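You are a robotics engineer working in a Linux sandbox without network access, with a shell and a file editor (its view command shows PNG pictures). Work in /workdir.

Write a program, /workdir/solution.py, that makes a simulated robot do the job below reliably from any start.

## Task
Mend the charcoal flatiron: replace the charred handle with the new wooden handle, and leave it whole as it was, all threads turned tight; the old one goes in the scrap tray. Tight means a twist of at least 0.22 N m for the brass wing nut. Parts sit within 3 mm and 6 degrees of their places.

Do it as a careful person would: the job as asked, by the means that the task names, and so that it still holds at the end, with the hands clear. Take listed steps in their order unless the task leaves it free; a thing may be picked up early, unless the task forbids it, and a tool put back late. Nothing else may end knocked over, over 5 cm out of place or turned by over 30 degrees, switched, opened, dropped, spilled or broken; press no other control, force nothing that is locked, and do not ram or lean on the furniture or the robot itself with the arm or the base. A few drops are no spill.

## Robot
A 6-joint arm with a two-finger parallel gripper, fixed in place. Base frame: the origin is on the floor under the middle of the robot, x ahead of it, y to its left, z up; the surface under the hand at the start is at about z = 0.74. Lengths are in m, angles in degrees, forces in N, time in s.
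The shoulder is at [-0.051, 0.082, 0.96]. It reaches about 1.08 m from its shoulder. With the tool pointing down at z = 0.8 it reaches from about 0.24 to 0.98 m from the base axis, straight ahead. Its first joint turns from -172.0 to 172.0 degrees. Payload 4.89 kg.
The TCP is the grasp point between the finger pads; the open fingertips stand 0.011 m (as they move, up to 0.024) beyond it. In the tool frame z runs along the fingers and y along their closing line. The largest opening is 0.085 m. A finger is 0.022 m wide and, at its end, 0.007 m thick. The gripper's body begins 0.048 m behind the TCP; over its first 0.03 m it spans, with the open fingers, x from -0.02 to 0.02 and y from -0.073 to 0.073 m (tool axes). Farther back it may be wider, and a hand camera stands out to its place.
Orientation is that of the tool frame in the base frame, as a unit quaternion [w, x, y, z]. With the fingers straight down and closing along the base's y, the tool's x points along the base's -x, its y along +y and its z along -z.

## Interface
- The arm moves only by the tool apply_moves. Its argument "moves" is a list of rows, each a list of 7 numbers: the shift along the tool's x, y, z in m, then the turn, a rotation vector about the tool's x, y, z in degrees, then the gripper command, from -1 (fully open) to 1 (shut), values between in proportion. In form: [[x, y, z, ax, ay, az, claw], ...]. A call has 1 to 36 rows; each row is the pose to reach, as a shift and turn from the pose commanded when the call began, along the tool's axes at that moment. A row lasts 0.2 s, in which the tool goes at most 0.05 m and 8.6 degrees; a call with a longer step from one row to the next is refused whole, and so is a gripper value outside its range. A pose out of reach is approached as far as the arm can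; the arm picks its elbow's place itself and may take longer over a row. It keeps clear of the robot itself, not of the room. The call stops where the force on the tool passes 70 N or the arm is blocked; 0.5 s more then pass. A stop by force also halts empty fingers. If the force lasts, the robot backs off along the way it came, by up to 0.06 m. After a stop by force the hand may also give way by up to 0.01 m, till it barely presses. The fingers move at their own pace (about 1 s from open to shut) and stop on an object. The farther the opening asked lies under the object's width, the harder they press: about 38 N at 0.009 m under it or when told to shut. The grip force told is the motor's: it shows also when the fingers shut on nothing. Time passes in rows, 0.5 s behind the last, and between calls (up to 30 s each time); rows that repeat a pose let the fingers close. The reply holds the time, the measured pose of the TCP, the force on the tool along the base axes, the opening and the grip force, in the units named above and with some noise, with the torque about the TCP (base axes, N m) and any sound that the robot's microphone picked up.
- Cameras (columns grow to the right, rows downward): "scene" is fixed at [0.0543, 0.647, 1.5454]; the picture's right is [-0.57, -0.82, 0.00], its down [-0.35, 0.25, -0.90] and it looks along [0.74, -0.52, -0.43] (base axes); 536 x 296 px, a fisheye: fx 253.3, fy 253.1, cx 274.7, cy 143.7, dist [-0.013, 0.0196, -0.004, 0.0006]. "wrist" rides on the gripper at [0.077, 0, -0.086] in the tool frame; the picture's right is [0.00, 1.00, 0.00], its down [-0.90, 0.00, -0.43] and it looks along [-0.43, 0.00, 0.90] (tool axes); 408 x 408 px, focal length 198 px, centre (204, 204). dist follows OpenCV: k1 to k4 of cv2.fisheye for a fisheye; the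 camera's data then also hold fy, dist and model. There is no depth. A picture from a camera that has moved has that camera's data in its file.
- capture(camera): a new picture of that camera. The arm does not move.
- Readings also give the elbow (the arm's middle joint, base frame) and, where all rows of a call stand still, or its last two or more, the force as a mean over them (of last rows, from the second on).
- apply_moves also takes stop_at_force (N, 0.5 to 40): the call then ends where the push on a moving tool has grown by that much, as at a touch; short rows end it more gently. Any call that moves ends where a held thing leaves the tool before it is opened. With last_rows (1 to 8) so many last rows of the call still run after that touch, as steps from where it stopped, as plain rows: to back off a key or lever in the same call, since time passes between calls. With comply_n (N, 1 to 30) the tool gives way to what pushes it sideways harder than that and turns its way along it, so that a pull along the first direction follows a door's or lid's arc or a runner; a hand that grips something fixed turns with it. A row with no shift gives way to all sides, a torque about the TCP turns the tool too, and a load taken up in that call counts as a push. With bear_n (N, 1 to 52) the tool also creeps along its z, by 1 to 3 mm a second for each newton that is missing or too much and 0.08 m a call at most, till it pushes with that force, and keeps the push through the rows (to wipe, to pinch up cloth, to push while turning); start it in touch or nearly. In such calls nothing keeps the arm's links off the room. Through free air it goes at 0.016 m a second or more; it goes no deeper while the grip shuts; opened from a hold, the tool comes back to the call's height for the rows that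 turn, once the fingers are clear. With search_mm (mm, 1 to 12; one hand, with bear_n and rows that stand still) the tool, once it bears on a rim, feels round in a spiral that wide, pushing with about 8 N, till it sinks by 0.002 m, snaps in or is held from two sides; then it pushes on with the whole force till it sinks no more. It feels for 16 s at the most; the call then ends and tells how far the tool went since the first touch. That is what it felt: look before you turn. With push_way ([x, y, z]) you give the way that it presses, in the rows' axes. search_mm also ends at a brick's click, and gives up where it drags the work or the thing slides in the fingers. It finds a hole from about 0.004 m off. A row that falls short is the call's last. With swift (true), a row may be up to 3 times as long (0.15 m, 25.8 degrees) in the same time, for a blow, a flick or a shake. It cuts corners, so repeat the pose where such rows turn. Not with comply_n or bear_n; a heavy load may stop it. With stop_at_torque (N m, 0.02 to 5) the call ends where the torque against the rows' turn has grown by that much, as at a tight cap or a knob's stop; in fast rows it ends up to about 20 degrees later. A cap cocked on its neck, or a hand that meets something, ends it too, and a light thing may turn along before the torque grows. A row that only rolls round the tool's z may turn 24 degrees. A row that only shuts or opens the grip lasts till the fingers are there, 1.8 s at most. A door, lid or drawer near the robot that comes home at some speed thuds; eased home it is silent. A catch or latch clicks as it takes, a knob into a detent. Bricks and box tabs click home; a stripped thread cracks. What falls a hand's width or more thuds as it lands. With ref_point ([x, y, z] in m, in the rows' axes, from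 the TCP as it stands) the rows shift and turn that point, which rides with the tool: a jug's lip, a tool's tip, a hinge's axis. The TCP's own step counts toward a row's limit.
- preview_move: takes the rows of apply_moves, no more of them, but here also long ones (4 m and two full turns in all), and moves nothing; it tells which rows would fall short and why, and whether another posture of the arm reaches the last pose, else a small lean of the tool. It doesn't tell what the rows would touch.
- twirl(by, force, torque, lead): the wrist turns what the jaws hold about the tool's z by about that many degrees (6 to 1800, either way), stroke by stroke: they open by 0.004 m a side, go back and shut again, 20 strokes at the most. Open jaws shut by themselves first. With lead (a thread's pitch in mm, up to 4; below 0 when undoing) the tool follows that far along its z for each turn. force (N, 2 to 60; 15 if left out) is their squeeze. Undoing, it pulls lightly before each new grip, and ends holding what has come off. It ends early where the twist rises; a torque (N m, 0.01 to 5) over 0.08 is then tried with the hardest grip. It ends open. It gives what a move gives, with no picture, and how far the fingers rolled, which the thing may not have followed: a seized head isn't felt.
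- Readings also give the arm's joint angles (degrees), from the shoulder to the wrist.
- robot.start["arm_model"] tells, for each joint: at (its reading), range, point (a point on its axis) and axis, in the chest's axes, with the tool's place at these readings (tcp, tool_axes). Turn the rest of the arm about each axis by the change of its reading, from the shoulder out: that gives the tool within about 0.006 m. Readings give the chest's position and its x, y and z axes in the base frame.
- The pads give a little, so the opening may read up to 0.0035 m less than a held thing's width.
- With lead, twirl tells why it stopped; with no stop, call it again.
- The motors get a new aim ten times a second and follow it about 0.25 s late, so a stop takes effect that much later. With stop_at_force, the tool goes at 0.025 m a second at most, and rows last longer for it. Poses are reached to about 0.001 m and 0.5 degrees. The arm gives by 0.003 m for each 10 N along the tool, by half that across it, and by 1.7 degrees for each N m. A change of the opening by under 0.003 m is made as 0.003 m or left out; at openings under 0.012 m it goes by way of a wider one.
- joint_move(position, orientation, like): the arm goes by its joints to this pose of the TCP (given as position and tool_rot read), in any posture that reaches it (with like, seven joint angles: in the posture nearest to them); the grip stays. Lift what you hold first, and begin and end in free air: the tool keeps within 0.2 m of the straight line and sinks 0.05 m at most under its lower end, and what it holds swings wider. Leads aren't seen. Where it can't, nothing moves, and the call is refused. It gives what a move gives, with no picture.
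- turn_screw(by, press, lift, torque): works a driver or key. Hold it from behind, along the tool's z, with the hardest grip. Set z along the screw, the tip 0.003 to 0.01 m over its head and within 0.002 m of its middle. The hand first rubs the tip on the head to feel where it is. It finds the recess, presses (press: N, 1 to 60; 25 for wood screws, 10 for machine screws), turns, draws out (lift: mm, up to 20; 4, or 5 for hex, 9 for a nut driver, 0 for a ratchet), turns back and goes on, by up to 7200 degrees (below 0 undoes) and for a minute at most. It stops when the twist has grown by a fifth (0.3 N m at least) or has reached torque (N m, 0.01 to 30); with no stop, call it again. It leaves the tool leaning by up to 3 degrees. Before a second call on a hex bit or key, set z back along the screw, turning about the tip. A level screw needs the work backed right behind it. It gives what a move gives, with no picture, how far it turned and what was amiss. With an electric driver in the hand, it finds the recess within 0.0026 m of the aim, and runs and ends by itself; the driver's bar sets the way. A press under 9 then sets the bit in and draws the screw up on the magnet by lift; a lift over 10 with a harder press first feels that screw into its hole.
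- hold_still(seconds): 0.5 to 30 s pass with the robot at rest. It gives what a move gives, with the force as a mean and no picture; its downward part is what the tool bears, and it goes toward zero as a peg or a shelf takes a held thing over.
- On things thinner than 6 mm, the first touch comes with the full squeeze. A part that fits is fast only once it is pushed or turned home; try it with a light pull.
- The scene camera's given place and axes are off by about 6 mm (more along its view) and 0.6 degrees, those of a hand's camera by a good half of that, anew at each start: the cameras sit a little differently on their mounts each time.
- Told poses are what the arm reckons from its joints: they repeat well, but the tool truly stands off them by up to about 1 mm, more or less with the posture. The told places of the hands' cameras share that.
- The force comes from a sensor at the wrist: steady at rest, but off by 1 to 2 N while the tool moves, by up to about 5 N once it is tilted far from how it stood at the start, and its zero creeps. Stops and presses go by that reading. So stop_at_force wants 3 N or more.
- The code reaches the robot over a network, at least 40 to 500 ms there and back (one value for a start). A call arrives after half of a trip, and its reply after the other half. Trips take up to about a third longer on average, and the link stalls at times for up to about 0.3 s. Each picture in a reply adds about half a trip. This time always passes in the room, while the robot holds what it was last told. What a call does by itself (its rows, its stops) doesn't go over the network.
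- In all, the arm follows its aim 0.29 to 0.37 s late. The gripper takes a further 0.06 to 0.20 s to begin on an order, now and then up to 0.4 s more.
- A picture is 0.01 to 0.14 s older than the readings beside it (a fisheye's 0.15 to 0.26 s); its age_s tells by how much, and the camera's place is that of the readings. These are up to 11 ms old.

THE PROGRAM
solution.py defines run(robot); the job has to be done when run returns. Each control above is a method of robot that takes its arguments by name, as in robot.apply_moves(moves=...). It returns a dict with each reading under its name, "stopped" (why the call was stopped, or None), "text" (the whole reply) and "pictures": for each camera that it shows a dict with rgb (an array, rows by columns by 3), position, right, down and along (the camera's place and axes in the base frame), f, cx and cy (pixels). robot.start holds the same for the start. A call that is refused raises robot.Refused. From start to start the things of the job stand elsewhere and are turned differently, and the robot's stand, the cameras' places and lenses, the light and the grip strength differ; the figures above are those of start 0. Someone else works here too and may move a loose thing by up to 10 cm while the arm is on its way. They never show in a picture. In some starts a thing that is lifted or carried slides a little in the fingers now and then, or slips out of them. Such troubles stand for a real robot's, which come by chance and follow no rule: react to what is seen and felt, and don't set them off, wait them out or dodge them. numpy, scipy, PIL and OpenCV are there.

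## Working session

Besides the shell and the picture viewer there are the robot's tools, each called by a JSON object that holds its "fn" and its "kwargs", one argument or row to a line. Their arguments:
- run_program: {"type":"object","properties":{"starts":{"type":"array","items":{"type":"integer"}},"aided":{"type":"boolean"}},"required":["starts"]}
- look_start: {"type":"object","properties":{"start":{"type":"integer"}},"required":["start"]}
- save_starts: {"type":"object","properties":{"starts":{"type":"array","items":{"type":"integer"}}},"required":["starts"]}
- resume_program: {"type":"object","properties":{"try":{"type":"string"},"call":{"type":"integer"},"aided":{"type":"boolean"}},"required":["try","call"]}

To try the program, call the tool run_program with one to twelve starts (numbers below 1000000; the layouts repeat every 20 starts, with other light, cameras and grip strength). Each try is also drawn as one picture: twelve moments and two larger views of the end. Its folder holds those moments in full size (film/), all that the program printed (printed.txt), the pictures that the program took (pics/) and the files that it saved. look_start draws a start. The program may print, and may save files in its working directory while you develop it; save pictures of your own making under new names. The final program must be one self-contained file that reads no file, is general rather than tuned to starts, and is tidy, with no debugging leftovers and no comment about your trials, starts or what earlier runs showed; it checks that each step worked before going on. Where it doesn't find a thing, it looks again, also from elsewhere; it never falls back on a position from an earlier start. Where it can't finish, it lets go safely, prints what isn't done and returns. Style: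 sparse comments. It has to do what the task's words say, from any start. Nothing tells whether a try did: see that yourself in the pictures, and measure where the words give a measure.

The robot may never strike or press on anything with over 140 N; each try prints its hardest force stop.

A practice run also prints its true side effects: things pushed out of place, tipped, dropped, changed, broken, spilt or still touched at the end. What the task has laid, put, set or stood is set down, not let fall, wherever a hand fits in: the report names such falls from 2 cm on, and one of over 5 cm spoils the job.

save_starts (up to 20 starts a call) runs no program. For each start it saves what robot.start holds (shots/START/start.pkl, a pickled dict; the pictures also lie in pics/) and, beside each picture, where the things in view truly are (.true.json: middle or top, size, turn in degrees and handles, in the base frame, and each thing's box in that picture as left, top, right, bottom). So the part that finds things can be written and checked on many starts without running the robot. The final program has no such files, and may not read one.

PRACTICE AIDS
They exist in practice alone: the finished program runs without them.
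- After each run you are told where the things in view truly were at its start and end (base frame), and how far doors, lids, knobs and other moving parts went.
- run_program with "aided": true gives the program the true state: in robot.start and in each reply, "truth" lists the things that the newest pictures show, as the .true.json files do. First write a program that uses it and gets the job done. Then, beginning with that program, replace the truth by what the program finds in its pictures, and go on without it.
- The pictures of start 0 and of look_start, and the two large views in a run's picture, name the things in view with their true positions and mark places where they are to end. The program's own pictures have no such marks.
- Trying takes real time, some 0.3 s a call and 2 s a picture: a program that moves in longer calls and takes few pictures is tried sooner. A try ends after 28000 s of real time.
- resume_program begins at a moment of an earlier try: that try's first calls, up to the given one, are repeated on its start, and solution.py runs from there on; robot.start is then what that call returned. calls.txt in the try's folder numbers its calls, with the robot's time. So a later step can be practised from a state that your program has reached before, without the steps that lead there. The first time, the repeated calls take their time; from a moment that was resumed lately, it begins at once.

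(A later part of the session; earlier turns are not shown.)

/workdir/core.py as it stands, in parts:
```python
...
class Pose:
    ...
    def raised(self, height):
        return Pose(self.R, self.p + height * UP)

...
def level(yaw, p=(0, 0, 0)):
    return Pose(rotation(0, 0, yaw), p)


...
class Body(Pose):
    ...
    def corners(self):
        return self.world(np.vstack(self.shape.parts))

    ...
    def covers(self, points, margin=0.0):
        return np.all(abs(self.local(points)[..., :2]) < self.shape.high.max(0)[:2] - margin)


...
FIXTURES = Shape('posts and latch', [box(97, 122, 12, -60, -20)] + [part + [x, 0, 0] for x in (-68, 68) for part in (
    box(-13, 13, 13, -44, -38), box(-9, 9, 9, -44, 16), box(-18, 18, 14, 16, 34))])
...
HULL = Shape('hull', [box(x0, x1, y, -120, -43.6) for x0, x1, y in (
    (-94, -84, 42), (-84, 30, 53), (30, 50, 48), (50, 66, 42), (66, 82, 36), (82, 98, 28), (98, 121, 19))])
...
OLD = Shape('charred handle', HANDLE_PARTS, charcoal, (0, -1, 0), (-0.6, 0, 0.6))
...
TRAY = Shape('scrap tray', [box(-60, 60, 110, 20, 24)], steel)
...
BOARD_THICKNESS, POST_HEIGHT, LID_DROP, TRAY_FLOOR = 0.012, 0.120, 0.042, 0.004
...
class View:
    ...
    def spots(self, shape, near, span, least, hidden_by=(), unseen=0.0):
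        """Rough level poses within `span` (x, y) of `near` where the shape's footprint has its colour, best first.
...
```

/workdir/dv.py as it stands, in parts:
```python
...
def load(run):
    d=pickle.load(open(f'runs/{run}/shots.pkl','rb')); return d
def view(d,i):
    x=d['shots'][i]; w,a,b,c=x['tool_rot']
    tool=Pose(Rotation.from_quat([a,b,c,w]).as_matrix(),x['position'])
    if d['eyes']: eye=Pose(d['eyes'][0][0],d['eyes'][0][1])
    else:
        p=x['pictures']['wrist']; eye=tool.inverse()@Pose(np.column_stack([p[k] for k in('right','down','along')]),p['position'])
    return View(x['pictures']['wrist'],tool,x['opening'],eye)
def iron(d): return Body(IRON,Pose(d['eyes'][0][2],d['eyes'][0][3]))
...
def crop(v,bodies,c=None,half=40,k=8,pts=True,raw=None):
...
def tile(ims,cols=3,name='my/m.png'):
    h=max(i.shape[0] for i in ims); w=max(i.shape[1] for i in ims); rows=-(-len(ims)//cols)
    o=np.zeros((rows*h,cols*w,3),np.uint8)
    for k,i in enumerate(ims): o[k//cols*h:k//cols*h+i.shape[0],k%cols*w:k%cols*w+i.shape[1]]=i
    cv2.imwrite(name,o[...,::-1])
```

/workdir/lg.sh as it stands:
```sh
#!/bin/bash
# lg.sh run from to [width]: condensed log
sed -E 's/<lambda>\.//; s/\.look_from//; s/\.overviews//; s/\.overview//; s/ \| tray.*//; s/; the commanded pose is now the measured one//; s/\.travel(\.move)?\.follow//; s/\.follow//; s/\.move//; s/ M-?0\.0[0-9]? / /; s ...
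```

View /workdir/runs/026_start93/film.png

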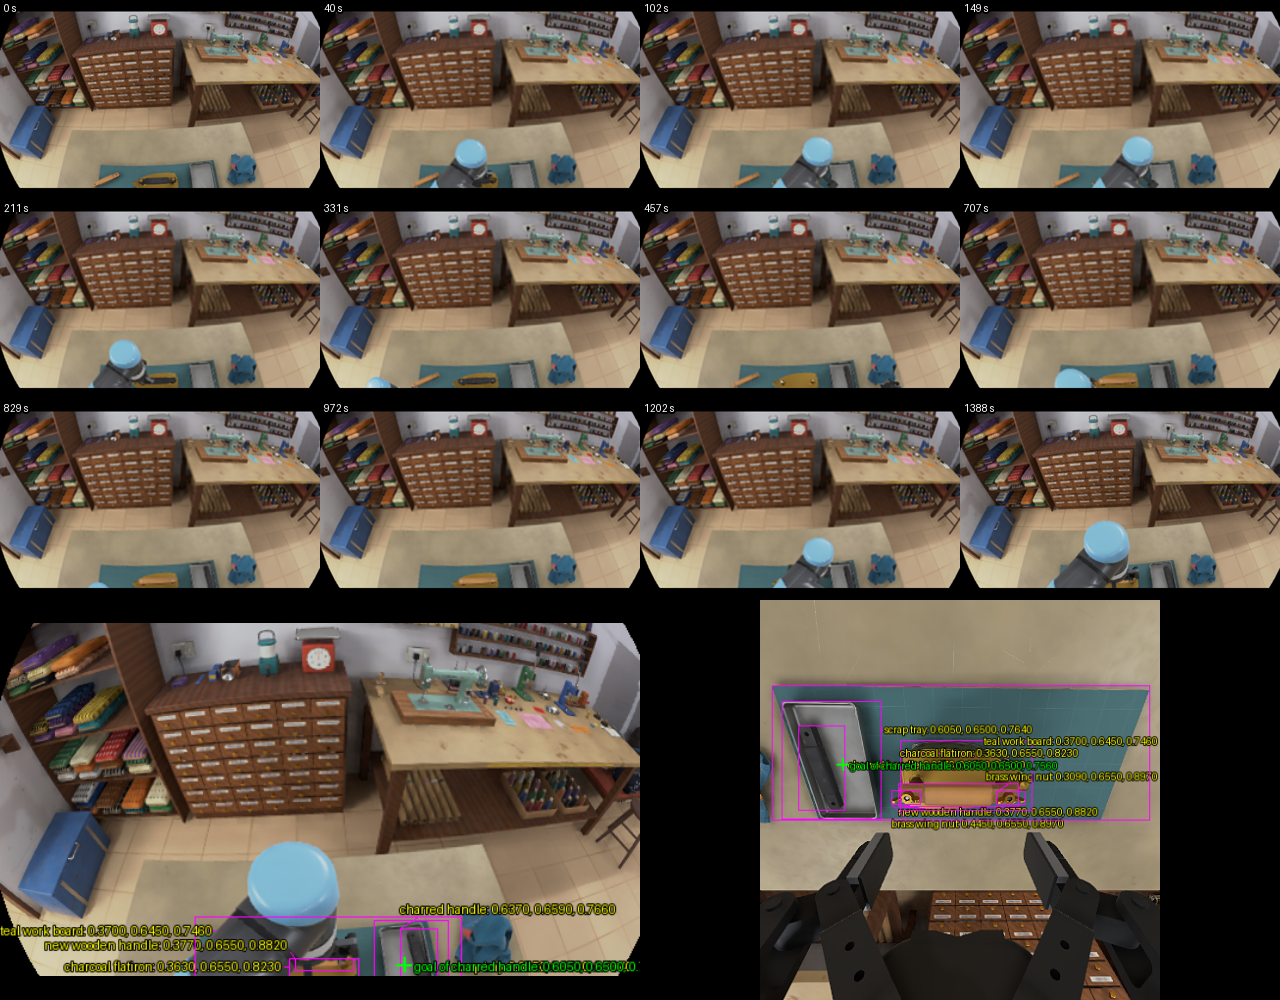

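```bash
cd /workdir; ./lg.sh 026_start93 66 78 190; echo ...; ./lg.sh 026_start93 142 262 150 | grep -v "SHOT\|withdraw"
```

```text
66:#67 t164 remove_nut p[444.4 654.8 943. ] y134.5 l0.1 j-85 F[0.4 -0.3 0.2] o35.7 g35
67:#68 t164 remove_nut p[444.3 654.7 958.2] y134.5 l0.1 j-85 F[0. 0.3 0.3] o35.7 g35
68:#70 SHOT 11 remove_nut.look_at_held.look
69: fit wing nut p[444.2 655.3 929.6] y44.7 t1.9 s0.79
70: fit wing nut p[444.1 655.4 930.2] y44.3 t5.7 s0.82
71: held [-0.4 -0.3 28.4] [-126.1 126.6 -2. ]
72:#71 t168 put_aside.set_down p[444.1 654.5 978.3] y134.5 l0.2 j-85 F[0.5 -0.2 -0.3] o35.7 g36
73:#72 t171 put_aside.set_down p[257.1 460. 933.1] y142.6 l1.0 j-91 F[0.6 0.1 0.5] o35.7 g35
74:#73 t173 put_aside.set_down p[201.5 545.1 815.6] y149.8 l1.9 j-87 F[-0.4 0.1 0.7] o26.2 g0 stopped in row 11: the held thing left the tool
75:!!!! MISHAP remove_nut stopped in row 11: the held thing left the tool
76:#74 t175 withdraw.jaws p[201.3 545. 815.7] y149.8 l1.7 j-87 F[0.1 -0.2 0.3] o47.3 g0
77:#75 t178 withdraw p[200.2 545.5 865.4] y149.8 l1.7 j-87 F[-0.2 0. 0. ] o47.3 g0
78:#76 t181 remove_nut.survey p[377.2 624. 1039.3] y90.2 l0.3 j-38 F[0. -0.5 0. ] o85.1 g0
...
142:#134 t327 set_down.let_go p[81.1 544.1 781.1] y150.2 l2.4 j-76 F[-0.1 -0.4 3.3] o35.7 g35
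143:#135 t329 remove_nut.let_go.jaws p[81.1 544. 780. ] y150.1 l2.4 j-76 F[-0.1 -0.3 1.1] o47.6 g0
144:#136 t331 set_down.let_go p[78.9 545.2 840. ] y150.1 l2.4 j-75 F[0. 0. -0.2] o47.6 g0
145:#137 t335 find_handle.survey p[377.7 625.4 1039.4] y90.3 l0.1 j-38 F[0.1 -0.3 0.4] o85.1 g0
149: fit charred handle p[376.8 656.9 869.1] y-179.5 t6.4 s0.95
150: fit charred handle p[669.2 625.2 750.8] y-87.6 t44.8 s0.60
151: fit charred handle p[621.6 756.7 744.9] y-2.7 t20.9 s0.22
152: fit charred handle p[376.8 656.9 869.1] y-179.5 t6.4 s0.95
153: fit charred handle p[371.7 661.7 854.9] y-179.5 t3.4 s0.84
154:#140 t340 examine_handle.look_at p[368.7 647.4 998.8] y24.6 l13.0 j31 F[-0.2 -0.5 0.2] o85.1 g0
155:#141 t343 examine_handle.look_at p[360.4 666. 962.6] y-34.2 l25.0 j98 F[1. 0.2 0.3] o85.1 g0
157:#144 t349 examine_handle.look_at p[375. 636.6 962.7] y85.6 l24.9 j-35 F[-1.1 -0.7 -0.4] M-0.11 o85.1 g0
159: fit charred handle p[376.8 653.5 872.5] y-179.7 t8.8 s0.78
160:#147 t355 take_handle.take p[377. 655.4 947.5] y-179.5 l0.3 j-127 F[-0.4 0. 0.4] o47.3 g0
162: fit charred handle p[376.2 654.8 871.4] y-179.8 t0.0 s0.91
163:#150 t357 take_handle.take p[375.8 655.4 942.8] y-179.7 l0.3 j-127 F[-0.1 -0.3 0.4] o47.3 g0
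164:#151 t361 take_handle.take p[376.2 655. 898. ] y-179.7 l0.3 j-127 F[0.1 -0.1 0.6] o47.3 g0
165:#152 t362 take.jaws p[376. 655. 898.] y-179.7 l0.1 j-127 F[0. 0.1 0.7] o28.0 g36
166:#153 t364 take.lift p[375.9 654.8 927.9] y-179.7 l0.1 j-127 F[0.1 -0.4 -0.6] o28.0 g35
167:#154 t366 scrap_old_handle p[375.8 654.9 987.9] y-179.7 l0.2 j-127 F[-0.2 0.4 0. ] o28.0 g36
168:#155 t369 scrap_old_handle p[608.3 651.6 871.4] y90.0 l0.2 j-49 F[0. -0.5 0. ] o28.0 g36
170: fit charred handle p[608.4 651.6 843.3] y90.2 t0.3 s0.94
171: held [0. -0.3 28.4] [-1.000e-01 -1.799e+02 0.000e+00]
172:#158 t372 scrap_old_handle.set_down p[607.7 651.5 818.5] y90.2 l0.2 j-49 F[-0.1 -0.2 -0.2] o28.0 g36
173:#159 t373 scrap_old_handle.set_down p[607.6 651.6 814.3] y90.2 l0.2 j-49 F[-0.3 -0.1 -0.5] o28.0 g36
174:#160 t377 set_down.touch p[608.1 651.2 782.8] y90.2 l0.2 j-49 F[0. 0. 0.2] o28.0 g36
175:#161 t378 set_down.touch p[608.1 651.1 782.2] y90.2 l0.1 j-49 F[-0.3 -0.1 0.8] o28.0 g36 stopped in row 3: force
176:#162 t380 touch.bear p[607.2 650.9 782.1] y90.2 l0.1 j-49 F[0.2 -0.3 3. ] o28.0 g36
177:#163 t380 set_down.let_go p[607.2 650.9 782.1] y90.2 l0.1 j-49 F[-0.4 -0.3 2.7] o28.0 g36
178:#164 t382 let_go.jaws p[607.2 651.1 780.7] y90.2 l0.1 j-49 F[0. -0.4 1.3] o46.9 g0
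179:#165 t384 set_down.let_go p[607.4 651. 841.5] y90.2 l0.1 j-49 F[-0.2 -0.1 0.5] o46.9 g0
180:#166 t388 find_handle.survey p[377.6 624.8 1040.4] y90.6 l0.3 j-39 F[0.3 0.5 0.4] o84.7 g0
184: fit charred handle p[609. 652.2 752.4] y90.0 t1.2 s0.96
185: fit charred handle p[610.5 652.5 750.9] y-89.6 t1.6 s0.95
186:#169 t394 examine_handle.look_at p[596.9 635.7 844.5] y55.1 l24.9 j-15 F[-1.2 -0.3 0.3] o84.7 g0
188:#172 t399 examine_handle.look_at p[621.3 637.7 844.5] y135.4 l25.1 j-104 F[-1.2 0.1 0.1] o84.7 g0
190: fit charred handle p[649.7 661.2 754.2] y85.8 t36.4 s0.43
191:#175 t404 scrap_old_handle.find_handle p[319.3 497.1 985.9] y112.3 l11.9 j-68 F[-0.8 -0.5 0.1] o84.7 g0
192:#176 t408 scrap_old_handle.find_handle p[177.4 622.7 1039.5] y90.8 l0.2 j-24 F[-0.4 -0.3 0.7] o84.7 g0
194: fit charred handle p[607.5 650.9 753.7] y90.2 t0.1 s0.00
195:#179 t411 scrap_old_handle.find_handle p[226.3 761.8 1039.3] y90.8 l0.3 j-23 F[-0.3 -0.2 0.5] o84.7 g0
197: fit charred handle p[607.5 650.9 753.7] y90.2 t0.1 s0.00
198:#182 t415 scrap_old_handle.find_handle p[499.2 719.8 1040.6] y90.3 l0.2 j-41 F[-0.6 -0.1 0.6] o84.7 g0
200: fit charred handle p[613.6 652.4 757. ] y92.3 t0.2 s0.17
201: fit charred handle p[637.9 658.7 754.4] y-85.6 t2.6 s0.50
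202:#185 t420 examine_handle.look_at p[623.5 638.7 843.1] y55.2 l25.3 j-16 F[-1.3 -0.4 -0.7] o84.7 g0
204:#188 t424 examine_handle.look_at p[642.4 638.1 843.3] y115.0 l24.8 j-82 F[-1.7 -0.2 0.5] M-0.12 o84.7 g0
206: fit charred handle p[631.9 658.5 756.7] y-85.9 t29.5 s0.50
207:#191 t428 scrap_old_handle.find_handle p[577.3 626.7 1040.6] y90.6 l0.3 j-50 F[-0.4 0.1 0.1] o84.7 g0
209: fit charred handle p[618. 651.1 754.7] y86.1 t3.6 s0.13
210: fit charred handle p[637.9 658.9 754.1] y-86.4 t4.9 s0.58
211: fit charred handle p[586.2 757.5 741.9] y-5.3 t8.3 s0.25
212:#194 t434 examine_handle.look_at p[540.2 744.4 890.3] y15.2 l24.9 j35 F[-0.5 -0.4 0. ] o84.7 g0
213:#195 t435 examine_handle.look_at p[540.6 744.4 871.5] y15.2 l24.9 j35 F[-0.4 0. 0.1] o84.7 g0
215:#198 t437 examine_handle.look_at p[540.3 744.4 890.9] y15.3 l24.9 j35 F[-0.1 -0.1 -0.4] o84.7 g0
216:#199 t440 examine_handle.look_at p[581.4 738. 843.2] y75.4 l25.0 j-30 F[-1.5 -0.4 -0.1] M-0.11 o84.7 g0
218: fit charred handle p[584.6 759.3 770.4] y0.1 t150.6 s0.54
219:#202 t445 scrap_old_handle.find_handle p[478.8 485. 1039.8] y90.3 l0.2 j-53 F[-0.4 0.4 0.1] o84.7 g0
221: fit charred handle p[621.4 648.1 756. ] y93.4 t0.3 s0.34
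222: fit charred handle p[590.9 763.8 751.7] y-3.9 t13.9 s0.32
223: fit charred handle p[667.8 632.9 755. ] y-125.8 t6.7 s0.22
224:#205 t451 examine_handle.look_at p[648.4 620.3 843.2] y15.1 l25.2 j23 F[-0.6 -0.3 -0.2] o84.7 g0
226:#208 t456 examine_handle.look_at p[701.4 550.4 906.6] y115.2 l25.2 j-91 F[-1.6 -0.2 -0.5] M-0.14 o84.7 g0
228: fit charred handle p[624.8 657.7 749.1] y-85.5 t54.7 s0.38
229:#211 t462 scrap_old_handle.find_handle p[229.1 482.8 1039.6] y90.6 l0.3 j-35 F[-0.4 0.1 0.6] o84.7 g0
231: fit charred handle p[617.4 646.2 762.1] y94.2 t3.1 s0.40
232: fit charred handle p[642.8 652.6 752.1] y-98.5 t10.7 s0.78
233: fit charred handle p[546.7 597.2 749. ] y-91.3 t5.3 s0.42
234:#214 t466 examine_handle.look_at p[534.5 576.8 861.9] y50.2 l24.8 j-10 F[-1.6 -0.6 -0.3] o84.7 g0
235:#215 t467 examine_handle.look_at p[534.4 576.8 842.4] y50.2 l25.0 j-10 F[-1.4 -0.4 -0.3] o84.7 g0
237:#218 t470 examine_handle.look_at p[534.3 577.3 862.1] y50.2 l25.0 j-10 F[-1.3 -0.2 -0.5] M-0.1 o84.7 g0
238:#219 t473 examine_handle.look_at p[563. 581.9 842.3] y150.4 l25.0 j-120 F[-1.1 -0.4 0.5] o84.7 g0
240: fit charred handle p[545.3 598.2 760.4] y-90.4 t178.4 s0.44
241:!!!! MISHAP scrap_old_handle the charred handle is not in sight
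244:#224 t483 find_handle.survey p[377.2 624.6 1039.9] y90.8 l0.2 j-39 F[-0.4 -0.2 0.4] o84.7 g0
248: fit charred handle p[619.7 658.2 751.6] y88.6 t42.3 s0.55
249: fit charred handle p[637.1 659.1 751.8] y-91.4 t2.3 s0.30
250: fit charred handle p[587.1 763.9 755.7] y-14.2 t2.6 s0.23
251:#227 t489 examine_handle.look_at p[590.8 642.8 844.7] y25.1 l24.9 j17 F[-0.8 -0.4 -0.3] o84.7 g0
253:#230 t495 examine_handle.look_at p[617.7 635.7 844.1] y125.1 l25.4 j-93 F[-1.4 -0.1 0.2] o84.7 g0
255: fit charred handle p[636.4 659.2 756.1] y94.2 t4.4 s0.74
256:#233 t500 scrap_old_handle p[377.3 624.3 1039.4] y90.4 l0.1 j-38 F[-0.3 0. 0.7] o84.7 g0
258:#236 t502 clear_lid.survey p[377.5 624.3 1039.4] y90.4 l0.3 j-38 F[0.1 -0.2 0.8] o84.7 g0
```

```bash
cd /workdir; ./lg.sh 026_start93 312 560 150 | grep -v "survey\|look_at_stud\|s0.[0-3]. *$\|look_at p\|SHOT.*look_at\|withdraw"; cat dv.py | head -30
```

```text
327: fit wing nut p[184.2 511.5 748. ] y-9.0 t97.0 s0.47
328:#295 t610 free_nut.take p[183. 505.4 815.8] y89.7 l0.4 j-28 F[0.1 -0.5 0.6] o56.0 g0
329:#296 t614 free_nut.take p[183.2 505.4 772. ] y89.7 l0.4 j-28 F[-0.4 0.1 1.7] o56.0 g0 stopped in row 13: force
330:#297 t617 fit_nut.take.jaws p[183.1 506.2 778.7] y90.2 l0.5 j-29 F[-0.3 -0.1 14.2] o0.0 g26
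331:!!!! MISHAP fit_nut the fingers missed the wing nut
350: fit wing nut p[189.2 511.7 747.9] y-1.9 t97.0 s0.50
351:#315 t651 take_nut.take p[188.9 501.6 812.2] y86.2 l0.2 j-26 F[-0.2 -0.1 0.3] o47.3 g0
352:#317 SHOT 64 fit_nut.take_nut.take.look
353: fit wing nut p[188.5 511.3 747.9] y-0.9 t97.0 s0.42
354:!!!! MISHAP fit_nut the wing nut has moved
373: fit wing nut p[188.7 511.7 747.9] y-0.3 t97.0 s0.60
374:#335 t687 free_nut.take p[179.3 513.7 811. ] y20.9 l2.5 j42 F[-0.4 -0.3 0.2] o56.3 g0
375:#336 t691 free_nut.take p[188.8 504.7 815.8] y-90.1 l0.2 j151 F[-0.2 -0.3 0.6] o56.3 g0
376:#337 t694 free_nut.take p[188.8 505. 771.8] y-90.0 l0.2 j151 F[-0.1 -0.5 1.2] o56.3 g0 stopped in row 13: force
377:#338 t697 fit_nut.take.jaws p[188.1 505.8 778.6] y-89.9 l0.5 j151 F[-1.2 -1.5 13.4] o0.0 g26
378:!!!! MISHAP fit_nut the fingers missed the wing nut
399:#357 t738 free_nut.take p[194.6 512.8 815.6] y89.9 l6.0 j-28 F[1. 0. 0.5] o56.0 g0
400:#358 t741 free_nut.take p[194.6 508.9 772.8] y89.8 l6.0 j-28 F[0.6 -0.4 1.7] o56.0 g0 stopped in row 13: force
401:#359 t745 fit_nut.take.jaws p[195.7 510. 779.5] y89.8 l5.8 j-28 F[1.5 -0.8 12.1] o0.0 g26
402:!!!! MISHAP fit_nut the fingers missed the wing nut
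422:#377 t779 free_nut.take p[192.1 493.6 816.6] y89.8 l12.3 j-33 F[-0.5 -1. -0.1] o56.3 g0
423:#378 t783 free_nut.take p[192.2 503.6 769.8] y90.0 l12.3 j-32 F[-0.6 -0.8 0.8] o56.3 g0 stopped in row 13: force
424:#379 t785 fit_nut.take.jaws p[190.9 502.5 778.1] y90.2 l12.0 j-32 F[-1.3 -4.3 8.6] o0.0 g26 stops so far: 1, the hardest at 70 N stopped in row 2:
425:!!!! MISHAP fit_nut stopped in row 2: the force on the tool passed its limit at 70 N (the readings are from after the stop)
444: fit wing nut p[191.9 511. 747.9] y-17.5 t97.0 s0.47
445:#397 t820 free_nut.take p[189.9 517.9 816.1] y90.0 l12.0 j-26 F[1. -0.7 0.7] o56.3 g0 stops so far: 1, the hardest at 70 N
446:#398 t823 free_nut.take p[189.5 509.1 773.6] y90.0 l12.0 j-26 F[0.3 -0.4 2. ] o56.3 g0 stops so far: 1, the hardest at 70 N stopped in row 13: for
447:#399 t826 fit_nut.take.jaws p[190.7 510.9 779.4] y89.9 l11.7 j-26 F[1.7 -0.2 12.6] o0.0 g26 stops so far: 1, the hardest at 70 N
448:!!!! MISHAP fit_nut the fingers missed the wing nut
468:#417 t862 free_nut.take p[186.6 511.3 811.3] y-3.7 l4.0 j63 F[0. -1. 0.5] o56.3 g0 stops so far: 1, the hardest at 70 N
469:#418 t866 free_nut.take p[185.6 494.4 816.5] y-90.1 l11.9 j148 F[-0.4 -0.4 -0.6] o56.3 g0 stops so far: 1, the hardest at 70 N
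470:#419 t869 free_nut.take p[186.1 504.1 769.7] y-90.0 l12.0 j148 F[-1. -0.9 0.9] o56.3 g0 stops so far: 1, the hardest at 70 N stopped in row 13: fo
471:#420 t871 fit_nut.take.jaws p[185.7 504.3 778.8] y-90.0 l12.4 j148 F[-2.6 -3.9 14.2] o0.0 g26 stops so far: 1, the hardest at 70 N
472:!!!! MISHAP fit_nut the fingers missed the wing nut
492: fit wing nut p[188.1 509.3 747.9] y-43.5 t97.0 s0.42
493:#439 t911 free_nut.take p[180.4 519. 810.4] y12.6 l5.4 j52 F[-0.4 -0.5 -0.1] o56.3 g0 stops so far: 1, the hardest at 70 N
494:#440 t915 free_nut.take p[183.7 511.1 816.3] y-89.9 l5.8 j153 F[0.4 -0.8 0.3] o56.3 g0 stops so far: 1, the hardest at 70 N
495:#441 t918 free_nut.take p[183.9 506.8 772.9] y-89.9 l5.8 j153 F[0.2 -0.9 1.3] o56.3 g1 stops so far: 1, the hardest at 70 N stopped in row 13: for
496:#442 t920 fit_nut.take.jaws p[183.7 508.1 779.2] y-89.8 l5.8 j153 F[0. -1.7 7.5] o0.0 g26 stops so far: 1, the hardest at 70 N stopped in row 1: t
497:!!!! MISHAP fit_nut stopped in row 1: the held thing left the tool
518:#461 t960 free_nut.take p[174.4 508.1 809.6] y25.4 l0.4 j37 F[0. -1.2 -0.2] o56.3 g0 stops so far: 1, the hardest at 70 N
519:#462 t963 free_nut.take p[181.8 497.7 815.6] y-90.0 l5.9 j150 F[-0.3 -1. 0.4] o56.3 g0 stops so far: 1, the hardest at 70 N
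520:#463 t967 free_nut.take p[181.9 501.9 767.5] y-90.0 l5.8 j150 F[0. -3.8 2.4] o56.3 g0 stops so far: 1, the hardest at 70 N
521:#464 t969 fit_nut.take.jaws p[182.8 501.5 770.1] y-90.1 l5.8 j150 F[1.1 -6.3 8. ] o16.8 g36 stops so far: 1, the hardest at 70 N
522:#465 t971 fit_nut.take.lift p[181.1 498.7 800.8] y-90.0 l5.7 j150 F[-0.7 -0.8 -1.1] o10.1 g36 stops so far: 1, the hardest at 70 N
523:#466 t972 fit_nut.put_aside.set_down p[181.1 498.9 820.5] y-90.0 l5.7 j150 F[-0.7 -0.9 -0.4] o10.1 g36 stops so far: 1, the hardest at 70 N
524:#467 t974 fit_nut.put_aside.set_down p[203.8 542. 816.5] y-90.0 l5.7 j150 F[-0.3 -0.9 0. ] o10.1 g36 stops so far: 1, the hardest at 70 N
525:#468 t976 fit_nut.put_aside.set_down p[203.8 541.6 811.8] y-90.0 l5.7 j150 F[-0.5 -1.2 0. ] o10.1 g36 stops so far: 1, the hardest at 70 N
526:#469 t979 fit_nut.take_nut.set_down.touch p[204.3 541.9 782.5] y-90.0 l5.7 j150 F[0.1 -0.7 -0.4] o10.1 g36 stops so far: 1, the hardest at 70 N st
527:#470 t980 fit_nut.take_nut.free_nut.touch.bear p[204.3 542. 782.4] y-90.0 l5.8 j150 F[-0.5 -1.3 2.3] o10.1 g36 stops so far: 1, the hardest at 70 
528:#471 t982 fit_nut.take_nut.free_nut.touch.bear p[204.3 542. 782.4] y-90.0 l5.8 j150 F[-1. -2.2 7.2] o10.1 g36 stops so far: 1, the hardest at 70 N
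529:#472 t983 fit_nut.take_nut.set_down.let_go p[204.4 542.1 782.4] y-90.0 l5.8 j150 F[-0.8 -1.6 4.5] o10.1 g36 stops so far: 1, the hardest at 70 N
530:#473 t985 fit_nut.take_nut.free_nut.let_go.jaws p[204.4 542. 782.4] y-90.0 l5.8 j150 F[-0.3 -0.8 -0.2] o47.3 g0 stops so far: 1, the hardest at 70
531:#474 t987 fit_nut.take_nut.set_down.let_go p[203.7 535.6 839.6] y-90.0 l5.8 j150 F[-0.4 -0.9 -0.8] o47.3 g0 stops so far: 1, the hardest at 70 N
549: fit wing nut p[208.9 537. 759.8] y-91.3 t97.0 s0.73
550:#491 t1022 take_nut.take p[198.5 537.4 824.4] y0.6 l0.2 j61 F[0. -0.7 -0.2] o47.3 g0 stops so far: 1, the hardest at 70 N
551:#493 SHOT 105 fit_nut.take_nut.take.look
552: fit wing nut p[208.1 536.9 759.7] y-91.1 t97.0 s0.72
553:#494 t1024 take_nut.take p[198.6 537.5 819. ] y0.7 l0.3 j61 F[0.1 -0.8 -0.4] o47.3 g0 stops so far: 1, the hardest at 70 N
554:#495 t1027 take_nut.take p[198.3 537.4 773.6] y0.7 l0.2 j61 F[0.1 -0.6 -0.1] o47.3 g0 stops so far: 1, the hardest at 70 N
555:#496 t1029 take.jaws p[198.4 537.2 775.2] y0.7 l0.2 j61 F[-0.2 -1.5 2.6] o35.3 g35 stops so far: 1, the hardest at 70 N
556:#497 t1031 take.lift p[198.2 537. 809.2] y0.7 l0.2 j61 F[-0.5 -0.7 -0.6] o35.3 g35 stops so far: 1, the hardest at 70 N
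557:#498 t1036 put_aside.set_down p[208.2 533.3 808.2] y-59.5 l68.2 j101 F[-1.9 -0.3 -0.7] M-0.3 o35.3 g35 stops so far: 1, the hardest at 70 N
558:#499 t1038 put_aside.set_down p[208.4 533.6 802.8] y-59.7 l68.1 j101 F[-1.6 -0.5 -0.5] M-0.29 o35.3 g36 stops so far: 1, the hardest at 70 N
559:#500 t1041 fit_nut.set_down.touch p[208. 533.6 771.6] y-59.7 l68.1 j101 F[-2. -0.1 0.1] M-0.28 o35.3 g34 stops so far: 1, the hardest at 70 N
560:#501 t1042 fit_nut.set_down.touch p[208.1 533.7 770.8] y-59.7 l68.1 j101 F[-1.9 -0.4 -0.2] M-0.29 o35.3 g35 stops so far: 1, the hardest at 70 N s
import pickle, numpy as np, cv2, importlib
from core import *
import core
def load(run):
    d=pickle.load(open(f'runs/{run}/shots.pkl','rb')); return d
def view(d,i):
    x=d['shots'][i]; w,a,b,c=x['tool_rot']
    tool=Pose(Rotation.from_quat([a,b,c,w]).as_matrix(),x['position'])
    if d['eyes']: eye=Pose(d['eyes'][0][0],d['eyes'][0][1])
    else:
        p=x['pictures']['wrist']; eye=tool.inverse()@Pose(np.column_stack([p[k] for k in('right','down','along')]),p['position'])
    return View(x['pictures']['wrist'],tool,x['opening'],eye)
def iron(d): return Body(IRON,Pose(d['eyes'][0][2],d['eyes'][0][3]))
def truth(d,i,name): return [t for t in d['shots'][i]['truth'] if name in t['name'] and 'centre' in t]
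def crop(v,bodies,c=None,half=40,k=8,pts=True,raw=None):
    im=np.clip(v.rgb if raw is None else raw,0,255).astype(np.uint8)
    if im.ndim==2: im=np.dstack([im]*3)
    if c is None: c=v.project(bodies[0].corners()).mean(0)
    x0,y0=int(c[0]-half),int(c[1]-half)
    M=np.float32([[k,0,-x0*k+(k-1)/2],[0,k,-y0*k+(k-1)/2]])
    out=cv2.warpAffine(im,M,(2*half*k,2*half*k),flags=cv2.INTER_NEAREST)
    for b in bodies:
        p,n=v.outline(b,v.screens)
        if len(p)==0: continue
        px=v.project(b.world(p)); f,s=v.edges(px,n,b.shape.hues,2)
        for q,ff,nn,ss in zip(px,f,n,s):
            ok=ss>14 and abs((ff-q)@nn)<0.7
            cv2.circle(out,tuple(np.int32(q*k+M[:,2])),2,(0,255,0) if ok else (255,0,0) if ss>14 else (255,0,255),-1)
    return out
def tile(ims,cols=3,name='my/m.png'):
```

```bash
cd /workdir; ./lg.sh 026_start88 165 208 150 | grep -v "withdraw"; echo; ./lg.sh 026_start88 395 460 150; sed -n '30,60p' dv.py; grep -n "SHOT" runs/026_start93/log.txt | sed -n '20,66p' | awk '{print $1,$3,$4}' | tr '\n' ';' | cut -c1-2500
```

```text
165:#155 t359 set_down.let_go p[650.1 609.6 783.4] y-0.1 l0.2 j37 F[-0.5 -0.7 3.5] o27.9 g41
166:#156 t361 let_go.jaws p[650. 609.5 783.4] y0.0 l0.3 j37 F[-0.3 -0.8 0.6] o46.7 g0
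167:#157 t363 set_down.let_go p[649.6 609.4 841.4] y0.0 l0.4 j37 F[-0.4 -0.2 -0.4] o46.7 g0
168:#158 t367 find_handle.survey p[615.8 376.8 1040.9] y0.0 l0.3 j23 F[-0.4 -0.5 0.1] o84.7 g0
172: fit charred handle p[650.5 609.8 756. ] y0.5 t0.8 s0.96
173: fit charred handle p[650.5 609.8 755.9] y0.4 t0.9 s0.96
174:#161 t372 examine_handle.look_at p[631.8 625.2 847.1] y-40.3 l24.9 j85 F[-1.1 -0.6 1. ] M0.1 o84.7 g0
175:#163 SHOT 21 scrap_old_handle.find_handle.examine_handle.look_at.look
176:#164 t377 examine_handle.look_at p[638. 589.6 847.1] y59.8 l25.0 j-25 F[-0.2 0.1 1.5] o84.7 g0
177:#166 SHOT 22 scrap_old_handle.find_handle.examine_handle.look_at.look
178: fit charred handle p[650.9 610.1 757.1] y0.1 t3.9 s0.80
179:#167 t382 scrap_old_handle p[615.9 376.8 1041.2] y0.2 l0.1 j22 F[0.2 -0.4 0. ] o84.7 g0
180:#169 SHOT 23 scrap_old_handle.look
181:#170 t384 clear_lid.survey p[615.6 376.3 1041.2] y0.3 l0.1 j22 F[-0.3 -0.5 0.4] o84.7 g0
186:#173 t388 find_handle.survey p[615.5 376.3 1041.2] y0.3 l0.2 j22 F[-0.3 -0.5 0.2] o84.7 g0
190: fit new handle p[623.9 62.7 751.9] y32.6 t4.6 s0.60
191: fit new handle p[623.9 62.7 751.9] y32.6 t4.6 s0.60
192:#176 t393 examine_handle.look_at p[605.7 81.3 844.5] y-29.8 l25.0 j27 F[-0.7 -0.8 1.4] o84.7 g0
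193:#178 SHOT 26 fit_new_handle.find_handle.examine_handle.look_at.look
194:#179 t398 examine_handle.look_at p[625.4 45.4 844.8] y90.4 l25.1 j-112 F[-0.4 -0.4 -0.7] o84.7 g0
195:#181 SHOT 27 fit_new_handle.find_handle.examine_handle.look_at.look
196: fit new handle p[598.3 46.7 752.1] y39.5 t9.9 s0.81
197:#182 t405 take_handle.take p[608.6 42.5 836.1] y-28.5 l8.7 j20 F[0.3 -0.5 1.1] o46.7 g0
198:#183 t409 take_handle.take p[592.5 39.5 828.3] y-140.3 l7.0 j128 F[-0.4 -0.4 0.1] o46.7 g0
199:#185 SHOT 28 fit_new_handle.take_handle.take.look
200: fit new handle p[598.2 46.5 752.2] y39.7 t9.9 s0.85
201:#186 t411 take_handle.take p[592.6 39.7 822.3] y-140.2 l7.0 j128 F[0.4 -1. 1.4] o46.7 g0
202:#187 t414 take_handle.take p[597. 43.2 777.9] y-140.2 l7.0 j128 F[-0.6 -0.3 1. ] o46.7 g0
203:#188 t416 take.jaws p[597. 43.2 777.9] y-140.3 l7.0 j128 F[-0.4 -0.5 0.9] o29.3 g42
204:#189 t418 take.lift p[596.7 43.5 807.8] y-140.3 l7.0 j128 F[-0.2 -0.5 0.1] o29.3 g41
205:!!!! MISHAP fit_new_handle the new handle sits askew in the fingers
208: fit new handle p[599.7 45.3 811.8] y39.9 t8.7 s0.88

395:#361 SHOT 55 fit_nut.let_go_and_look.look
397: fit wing nut p[645.6 309.1 887.4] y-89.5 t0.0 s0.42
398:#362 t831 find_handle.survey p[615.3 377. 1041.3] y0.3 l0.1 j22 F[0.3 -1.1 0.3] o85.1 g0
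402: fit charred handle p[651.2 611.8 754.1] y-0.0 t3.6 s0.94
403: fit charred handle p[650.9 610.3 755.2] y0.4 t1.0 s0.96
404:#365 t836 examine_handle.look_at p[632.6 617.1 844.5] y-34.8 l24.8 j79 F[-0.2 -0.7 1.2] o85.1 g0
405:#367 SHOT 57 scrap_old_handle.find_handle.examine_handle.look_at.look
406:#368 t841 examine_handle.look_at p[641.4 581.5 905.1] y65.3 l25.1 j-31 F[-0.2 -0.4 0.6] o85.1 g0
407:#369 t842 examine_handle.look_at p[642.1 582.2 844.5] y65.2 l25.1 j-31 F[0.9 -0.2 0.3] o85.1 g0
408:#371 SHOT 58 scrap_old_handle.find_handle.examine_handle.look_at.look
409: fit charred handle p[651.6 608. 756. ] y1.1 t4.2 s0.52
410:#372 t845 scrap_old_handle.find_handle p[641.8 582.1 904.1] y65.1 l24.9 j-31 F[-0.8 -0.9 1. ] o85.1 g0
411:#373 t849 scrap_old_handle.find_handle p[615.1 177. 1040.2] y-0.1 l0.3 j4 F[0.1 -0.6 -0.4] o85.1 g0
412:#375 SHOT 59 scrap_old_handle.find_handle.look
413: fit charred handle p[650.9 610.1 757.1] y0.1 t3.9 s0.00
414:#376 t852 scrap_old_handle.find_handle p[755.2 227.1 1040.7] y0.0 l0.3 j8 F[0.2 -0.7 0. ] o85.1 g0
415:#378 SHOT 60 scrap_old_handle.find_handle.look
416: fit charred handle p[650.9 610.1 757.1] y0.1 t3.9 s0.00
417:#379 t856 scrap_old_handle.find_handle p[726.5 506.2 1040.5] y0.0 l0.3 j28 F[0.3 -1.6 0.3] o85.1 g0
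418:#381 SHOT 61 scrap_old_handle.find_handle.look
419: fit charred handle p[649.8 610.3 754.4] y-0.2 t1.2 s0.95
420: fit charred handle p[649.8 610.3 754. ] y-0.1 t0.7 s0.95
421:#382 t859 scrap_old_handle.find_handle p[614.4 576.8 1040.6] y0.0 l0.1 j36 F[0.3 -1.3 -0.4] o85.1 g0
422:#384 SHOT 62 scrap_old_handle.find_handle.look
423: fit charred handle p[650.7 609.5 757.3] y0.0 t1.9 s0.90
424: fit charred handle p[651.2 609.5 754.7] y-0.1 t2.5 s0.90
425: fit charred handle p[772.1 623. 745.9] y87.1 t21.6 s0.45
426:#385 t863 examine_handle.look_at p[748.6 610. 864.5] y30.1 l24.9 j3 F[-0.1 -0.5 0.8] o85.1 g0
427:#386 t864 examine_handle.look_at p[748.6 609.9 844.6] y30.1 l24.9 j3 F[-0.4 -0.2 1. ] o85.1 g0
428:#388 SHOT 63 scrap_old_handle.find_handle.examine_handle.look_at.look
429:#389 t866 examine_handle.look_at p[748.4 609.6 864.3] y30.1 l24.9 j3 F[-0.7 -0.7 1.2] o85.1 g0
430:#390 t869 examine_handle.look_at p[769.4 533.5 907.8] y90.3 l25.1 j-66 F[0.6 0.3 -0.3] o85.1 g0
431:#392 SHOT 64 scrap_old_handle.find_handle.examine_handle.look_at.look
432: fit charred handle p[767.1 622.1 743.1] y89.8 t46.8 s0.64
433:!!!! MISHAP scrap_old_handle the fingers do not fit round the charred handle
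434:#393 t873 withdraw.jaws p[769.4 533.6 907.8] y90.2 l25.1 j-66 F[0.4 -0.2 -0.4] o85.1 g0
435:#394 t875 withdraw p[768.5 512.8 954.1] y90.2 l25.2 j-68 F[0.2 -0.5 0.9] o85.1 g0
436:#395 t880 find_handle.survey p[615.6 377.1 1040.5] y0.2 l0.3 j22 F[0.5 -0.4 0.2] o85.1 g0
440: fit charred handle p[766.2 615.7 738. ] y82.0 t42.5 s0.44
441: fit charred handle p[650.6 610.2 755.7] y0.5 t1.1 s0.96
442:#398 t885 examine_handle.look_at p[631. 614.1 843.9] y-24.8 l24.9 j67 F[-0.9 0.2 1.3] o85.1 g0
443:#400 SHOT 66 scrap_old_handle.find_handle.examine_handle.look_at.look
444:#401 t889 examine_handle.look_at p[632.9 590.5 844.7] y34.8 l25.0 j2 F[0.1 -0.5 0.8] o85.1 g0
445:#403 SHOT 67 scrap_old_handle.find_handle.examine_handle.look_at.look
446: fit charred handle p[651.1 609.2 757.2] y0.0 t2.5 s0.88
447:#404 t894 scrap_old_handle p[615.2 376.8 1061.3] y0.1 l0.2 j22 F[-0.4 -1.1 1.1] o85.1 g0
448:#405 t895 scrap_old_handle p[615.3 377. 1041.3] y0.1 l0.1 j22 F[0.3 -0.1 0.2] o85.1 g0
449:#407 SHOT 68 scrap_old_handle.look
def tile(ims,cols=3,name='my/m.png'):
    h=max(i.shape[0] for i in ims); w=max(i.shape[1] for i in ims); rows=-(-len(ims)//cols)
    o=np.zeros((rows*h,cols*w,3),np.uint8)
    for k,i in enumerate(ims): o[k//cols*h:k//cols*h+i.shape[0],k%cols*w:k%cols*w+i.shape[1]]=i
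    cv2.imwrite(name,o[...,::-1])
146:#139 19 scrap_old_handle.find_handle.overviews.survey.overview.look_from.look;156:#143 20 scrap_old_handle.find_handle.examine_handle.look_at.look;158:#146 21 scrap_old_handle.find_handle.examine_handle.look_at.look;161:#149 22 scrap_old_handle.take_handle.take.look;169:#157 23 scrap_old_handle.look_at_held.look;181:#168 24 scrap_old_handle.find_handle.overviews.survey.overview.look_from.look;187:#171 25 scrap_old_handle.find_handle.examine_handle.look_at.look;189:#174 26 scrap_old_handle.find_handle.examine_handle.look_at.look;193:#178 27 scrap_old_handle.find_handle.overviews.overview.look_from.look;196:#181 28 scrap_old_handle.find_handle.overviews.overview.look_from.look;199:#184 29 scrap_old_handle.find_handle.overviews.overview.look_from.look;203:#187 30 scrap_old_handle.find_handle.examine_handle.look_at.look;205:#190 31 scrap_old_handle.find_handle.examine_handle.look_at.look;208:#193 32 scrap_old_handle.find_handle.overviews.overview.look_from.look;214:#197 33 scrap_old_handle.find_handle.examine_handle.look_at.look;217:#201 34 scrap_old_handle.find_handle.examine_handle.look_at.look;220:#204 35 scrap_old_handle.find_handle.overviews.overview.look_from.look;225:#207 36 scrap_old_handle.find_handle.examine_handle.look_at.look;227:#210 37 scrap_old_handle.find_handle.examine_handle.look_at.look;230:#213 38 scrap_old_handle.find_handle.overviews.overview.look_from.look;236:#217 39 scrap_old_handle.find_handle.examine_handle.look_at.look;239:#221 40 scrap_old_handle.find_handle.examine_handle.look_at.look;245:#226 41 scrap_old_handle.find_handle.overviews.survey.overview.look_from.look;252:#229 42 scrap_old_handle.find_handle.examine_handle.look_at.look;254:#232 43 scrap_old_handle.find_handle.examine_handle.look_at.look;257:#235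 44 scrap_old_handle.overview.look_from.look;259:#238 45 clear_lid.survey.overview.look_from.look;264:#241 46 fit_new_handle.find_handle.overviews.survey.overview.look_from.look;271:#245 47 fit_new_handle.find_handle.examine_handle.look_at.look;273:#248 48 fit_new_handle.find_handle.examine_handle.look_at.look;277:#252 49 fit_new_handle.take_handle.take.look;286:#261 50 fit_new_handle.look_at_held.look;299:#272 51 fit_new_handle.find_handle.overviews.survey.overview.look_from.look;307:#276 52 fit_new_handle.find_handle.examine_handle.look_at.look;309:#279 53 fit_new_handle.find_handle.examine_handle.look_at.look;312:#282 54 <lambda>.fit_nut.survey.overview.look_from.look;316:#285 55 <lambda>.fit_nut.look_at_stud.look_from.
```

```bash
cd /workdir; cat > /tmp/v.py <<'E'
from dv import *
d=load('026_start88'); ims=[]
H=Body(OLD,level(0.3,[.6505,.6098,.7556]))
for i in (57,58,62,63,64):
    v=view(d,i); ims.append(crop(v,[H],c=(204,204),half=204,k=1) if i>60 else crop(v,[H],c=(204,180),half=204,k=1))
d=load('026_start93')
H=Body(OLD,level(94,[.637,.659,.7556]))
for i in (25,26,30,31,32,41,42):
    v=view(d,i); ims.append(crop(v,[H],c=(204,204),half=204,k=1))
tile(ims,4)
E
PYTHONPATH=. python3 /tmp/v.py
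```

```text
Traceback (most recent call last):
  File "/tmp/v.py", line 1, in <module>
    from dv import *
  File "/workdir/dv.py", line 1, in <module>
    import pickle, numpy as np, cv2, importlib
ModuleNotFoundError: No module named 'cv2'
```

View /workdir/my/m.png

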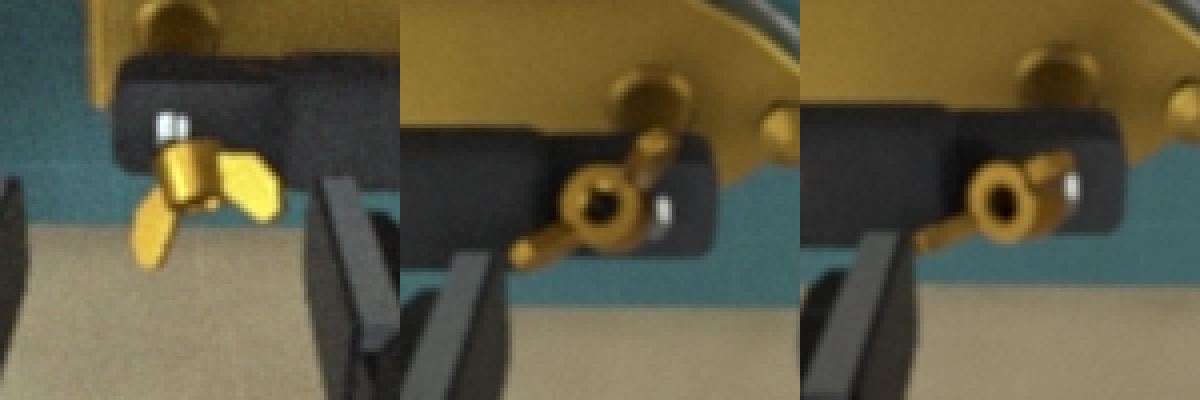

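```bash
cd /workdir; cp /tmp/v.py t_v.py; python3 t_v.py
```

```text
(no output)
```

View /workdir/my/m.png

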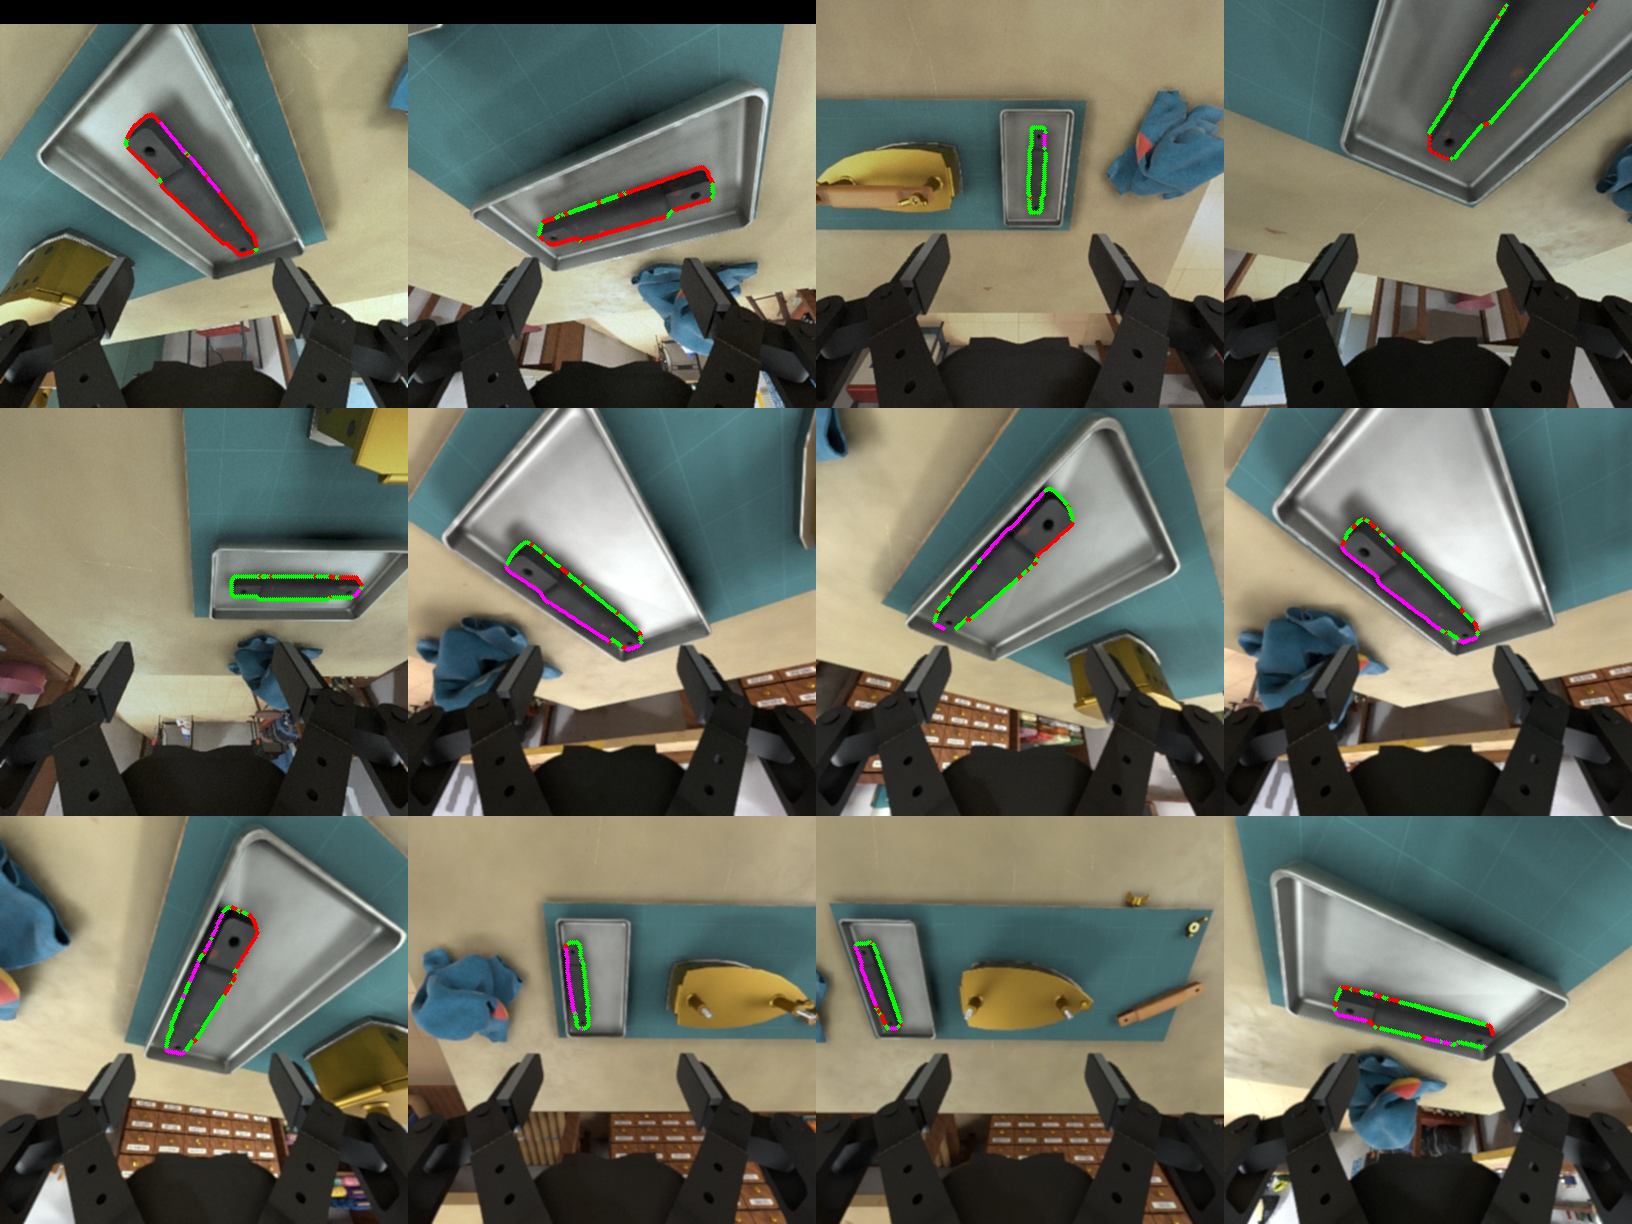

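```bash
cd /workdir; cat > t_intray.py <<'E'
from dv import *
import glob,os,sys
def score(v,tray,iron):
    near=tray.raised(TRAY_FLOOR)
    best=0;spot=None
    for least in (0.8,0.7,0.6,0.5,0.4,0.3,0.2,0.1):
        s=next(v.spots(OLD,near,(0.046,0.095),least,[Body(HULL,iron),Body(FIXTURES,iron)]),None)
        if s: return least,s
    return 0,None
for run in sorted(glob.glob('runs/026*')+glob.glob('runs/019*')):
    run=os.path.basename(run); d=load(run); I=iron(d); out=[]
    idx=[i for i,s in enumerate(d['shots']) if 'survey' in s['tag']]
    for i in idx[1:4]+idx[4::3]:
        v=view(d,i)
        tray=next(v.spots(TRAY,I.raised(-.12),(.49,.3),.45,[Body(HULL,I),Body(FIXTURES,I)]),None)
        if not tray: out.append('noT'); continue
        sc,s=score(v,tray,I)
        inside=s is not None and tray.covers(s.corners())
        out.append(f"{i}:{sc}{'' if inside else 'x'}")
    print(run,*out,flush=True)
E
python3 t_intray.py
```

```text
019_start40 7:0.3x 11:0.3x 15:0.2x 20:0.7 32:0.7 43:0.7
019_start41 7:0.2x 11:0.2x 15:0.2x 20:0.5 32:0.5 43:0.4
019_start42 7:0.3x 11:0.2x 15:0.2x 22:0.2x 36:0.5 50:0.5
019_start43 7:0.3x 11:0.3x 15:0.3x 22:0.3x 36:0.5 50:0.5
019_start44 7:0.3x 11:0.3x 15:0.3x 21:0.3x 35:0.6 47:0.6
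019_start45 7:0.2x 11:0.3x 15:0.2x 20:0.8 32:0.7 43:0.7
019_start46 7:0.2x 11:0.2x 15:0.2x 22:0.2x 40:0.2x 86:0.3x
019_start47 8:0.3x 12:0.3x 15:0.3x 19:0.3x 33:0.6 41:0.6 52:0.6
019_start48 7:0.2x 11:0.2x 15:0.2x 21:0.2x 35:0.4 48:0.4
019_start49 7:0.3x 11:0.3x 15:0.2x 22:0.3x 42:0.2x 61:0.7 71:0.7 89:0.7
026_start86 8:0.2x 12:0.2x 16:0.2x 21:0.4 31:0.4 noT
026_start87 7:0.3x 11:0.2x 15:0.2 20:0.8 30:0.8 42:0.8
026_start88 7:0.2x 11:0.2x 15:0.2x 20:0.5 30:0.5 40:0.4 56:0.4
026_start89 7:0.3x 11:0.3x 15:0.3x 20:0.7 30:0.8 42:0.8
026_start90 7:0.2x 11:0.3x 15:0.2x 20:0.7 30:0.6 39:0.6 47:0.6 63:0.6
026_start91 7:0.3x 11:0.3x 15:0.3x 20:0.7 30:0.7 42:0.7
026_start92 7:0.2x 11:0.2 15:0.2x 20:0.8 30:0.7 42:0.7
026_start93 8:0.2x 12:0.2x 15:0.2x 19:0.2x 45:0.5 54:0.5x 61:0.5 70:0.5 77:0.5 85:0.5 92:0.5 100:0.5x 108:0.5 124:0.5
026_start94 7:0.3x 11:0.3x 15:0.3x 20:0.6 30:0.6 42:0.6
026_start95 7:0.2x 11:0.3x 15:0.2x 20:0.4 noT noT noT
026_start96 7:0.3x 11:0.3x 14:0.3x 18:0.3x noT noT noT
026_start97 7:0.2x 11:0.2x 15:0.2x 20:0.6 30:0.6 42:0.6
```

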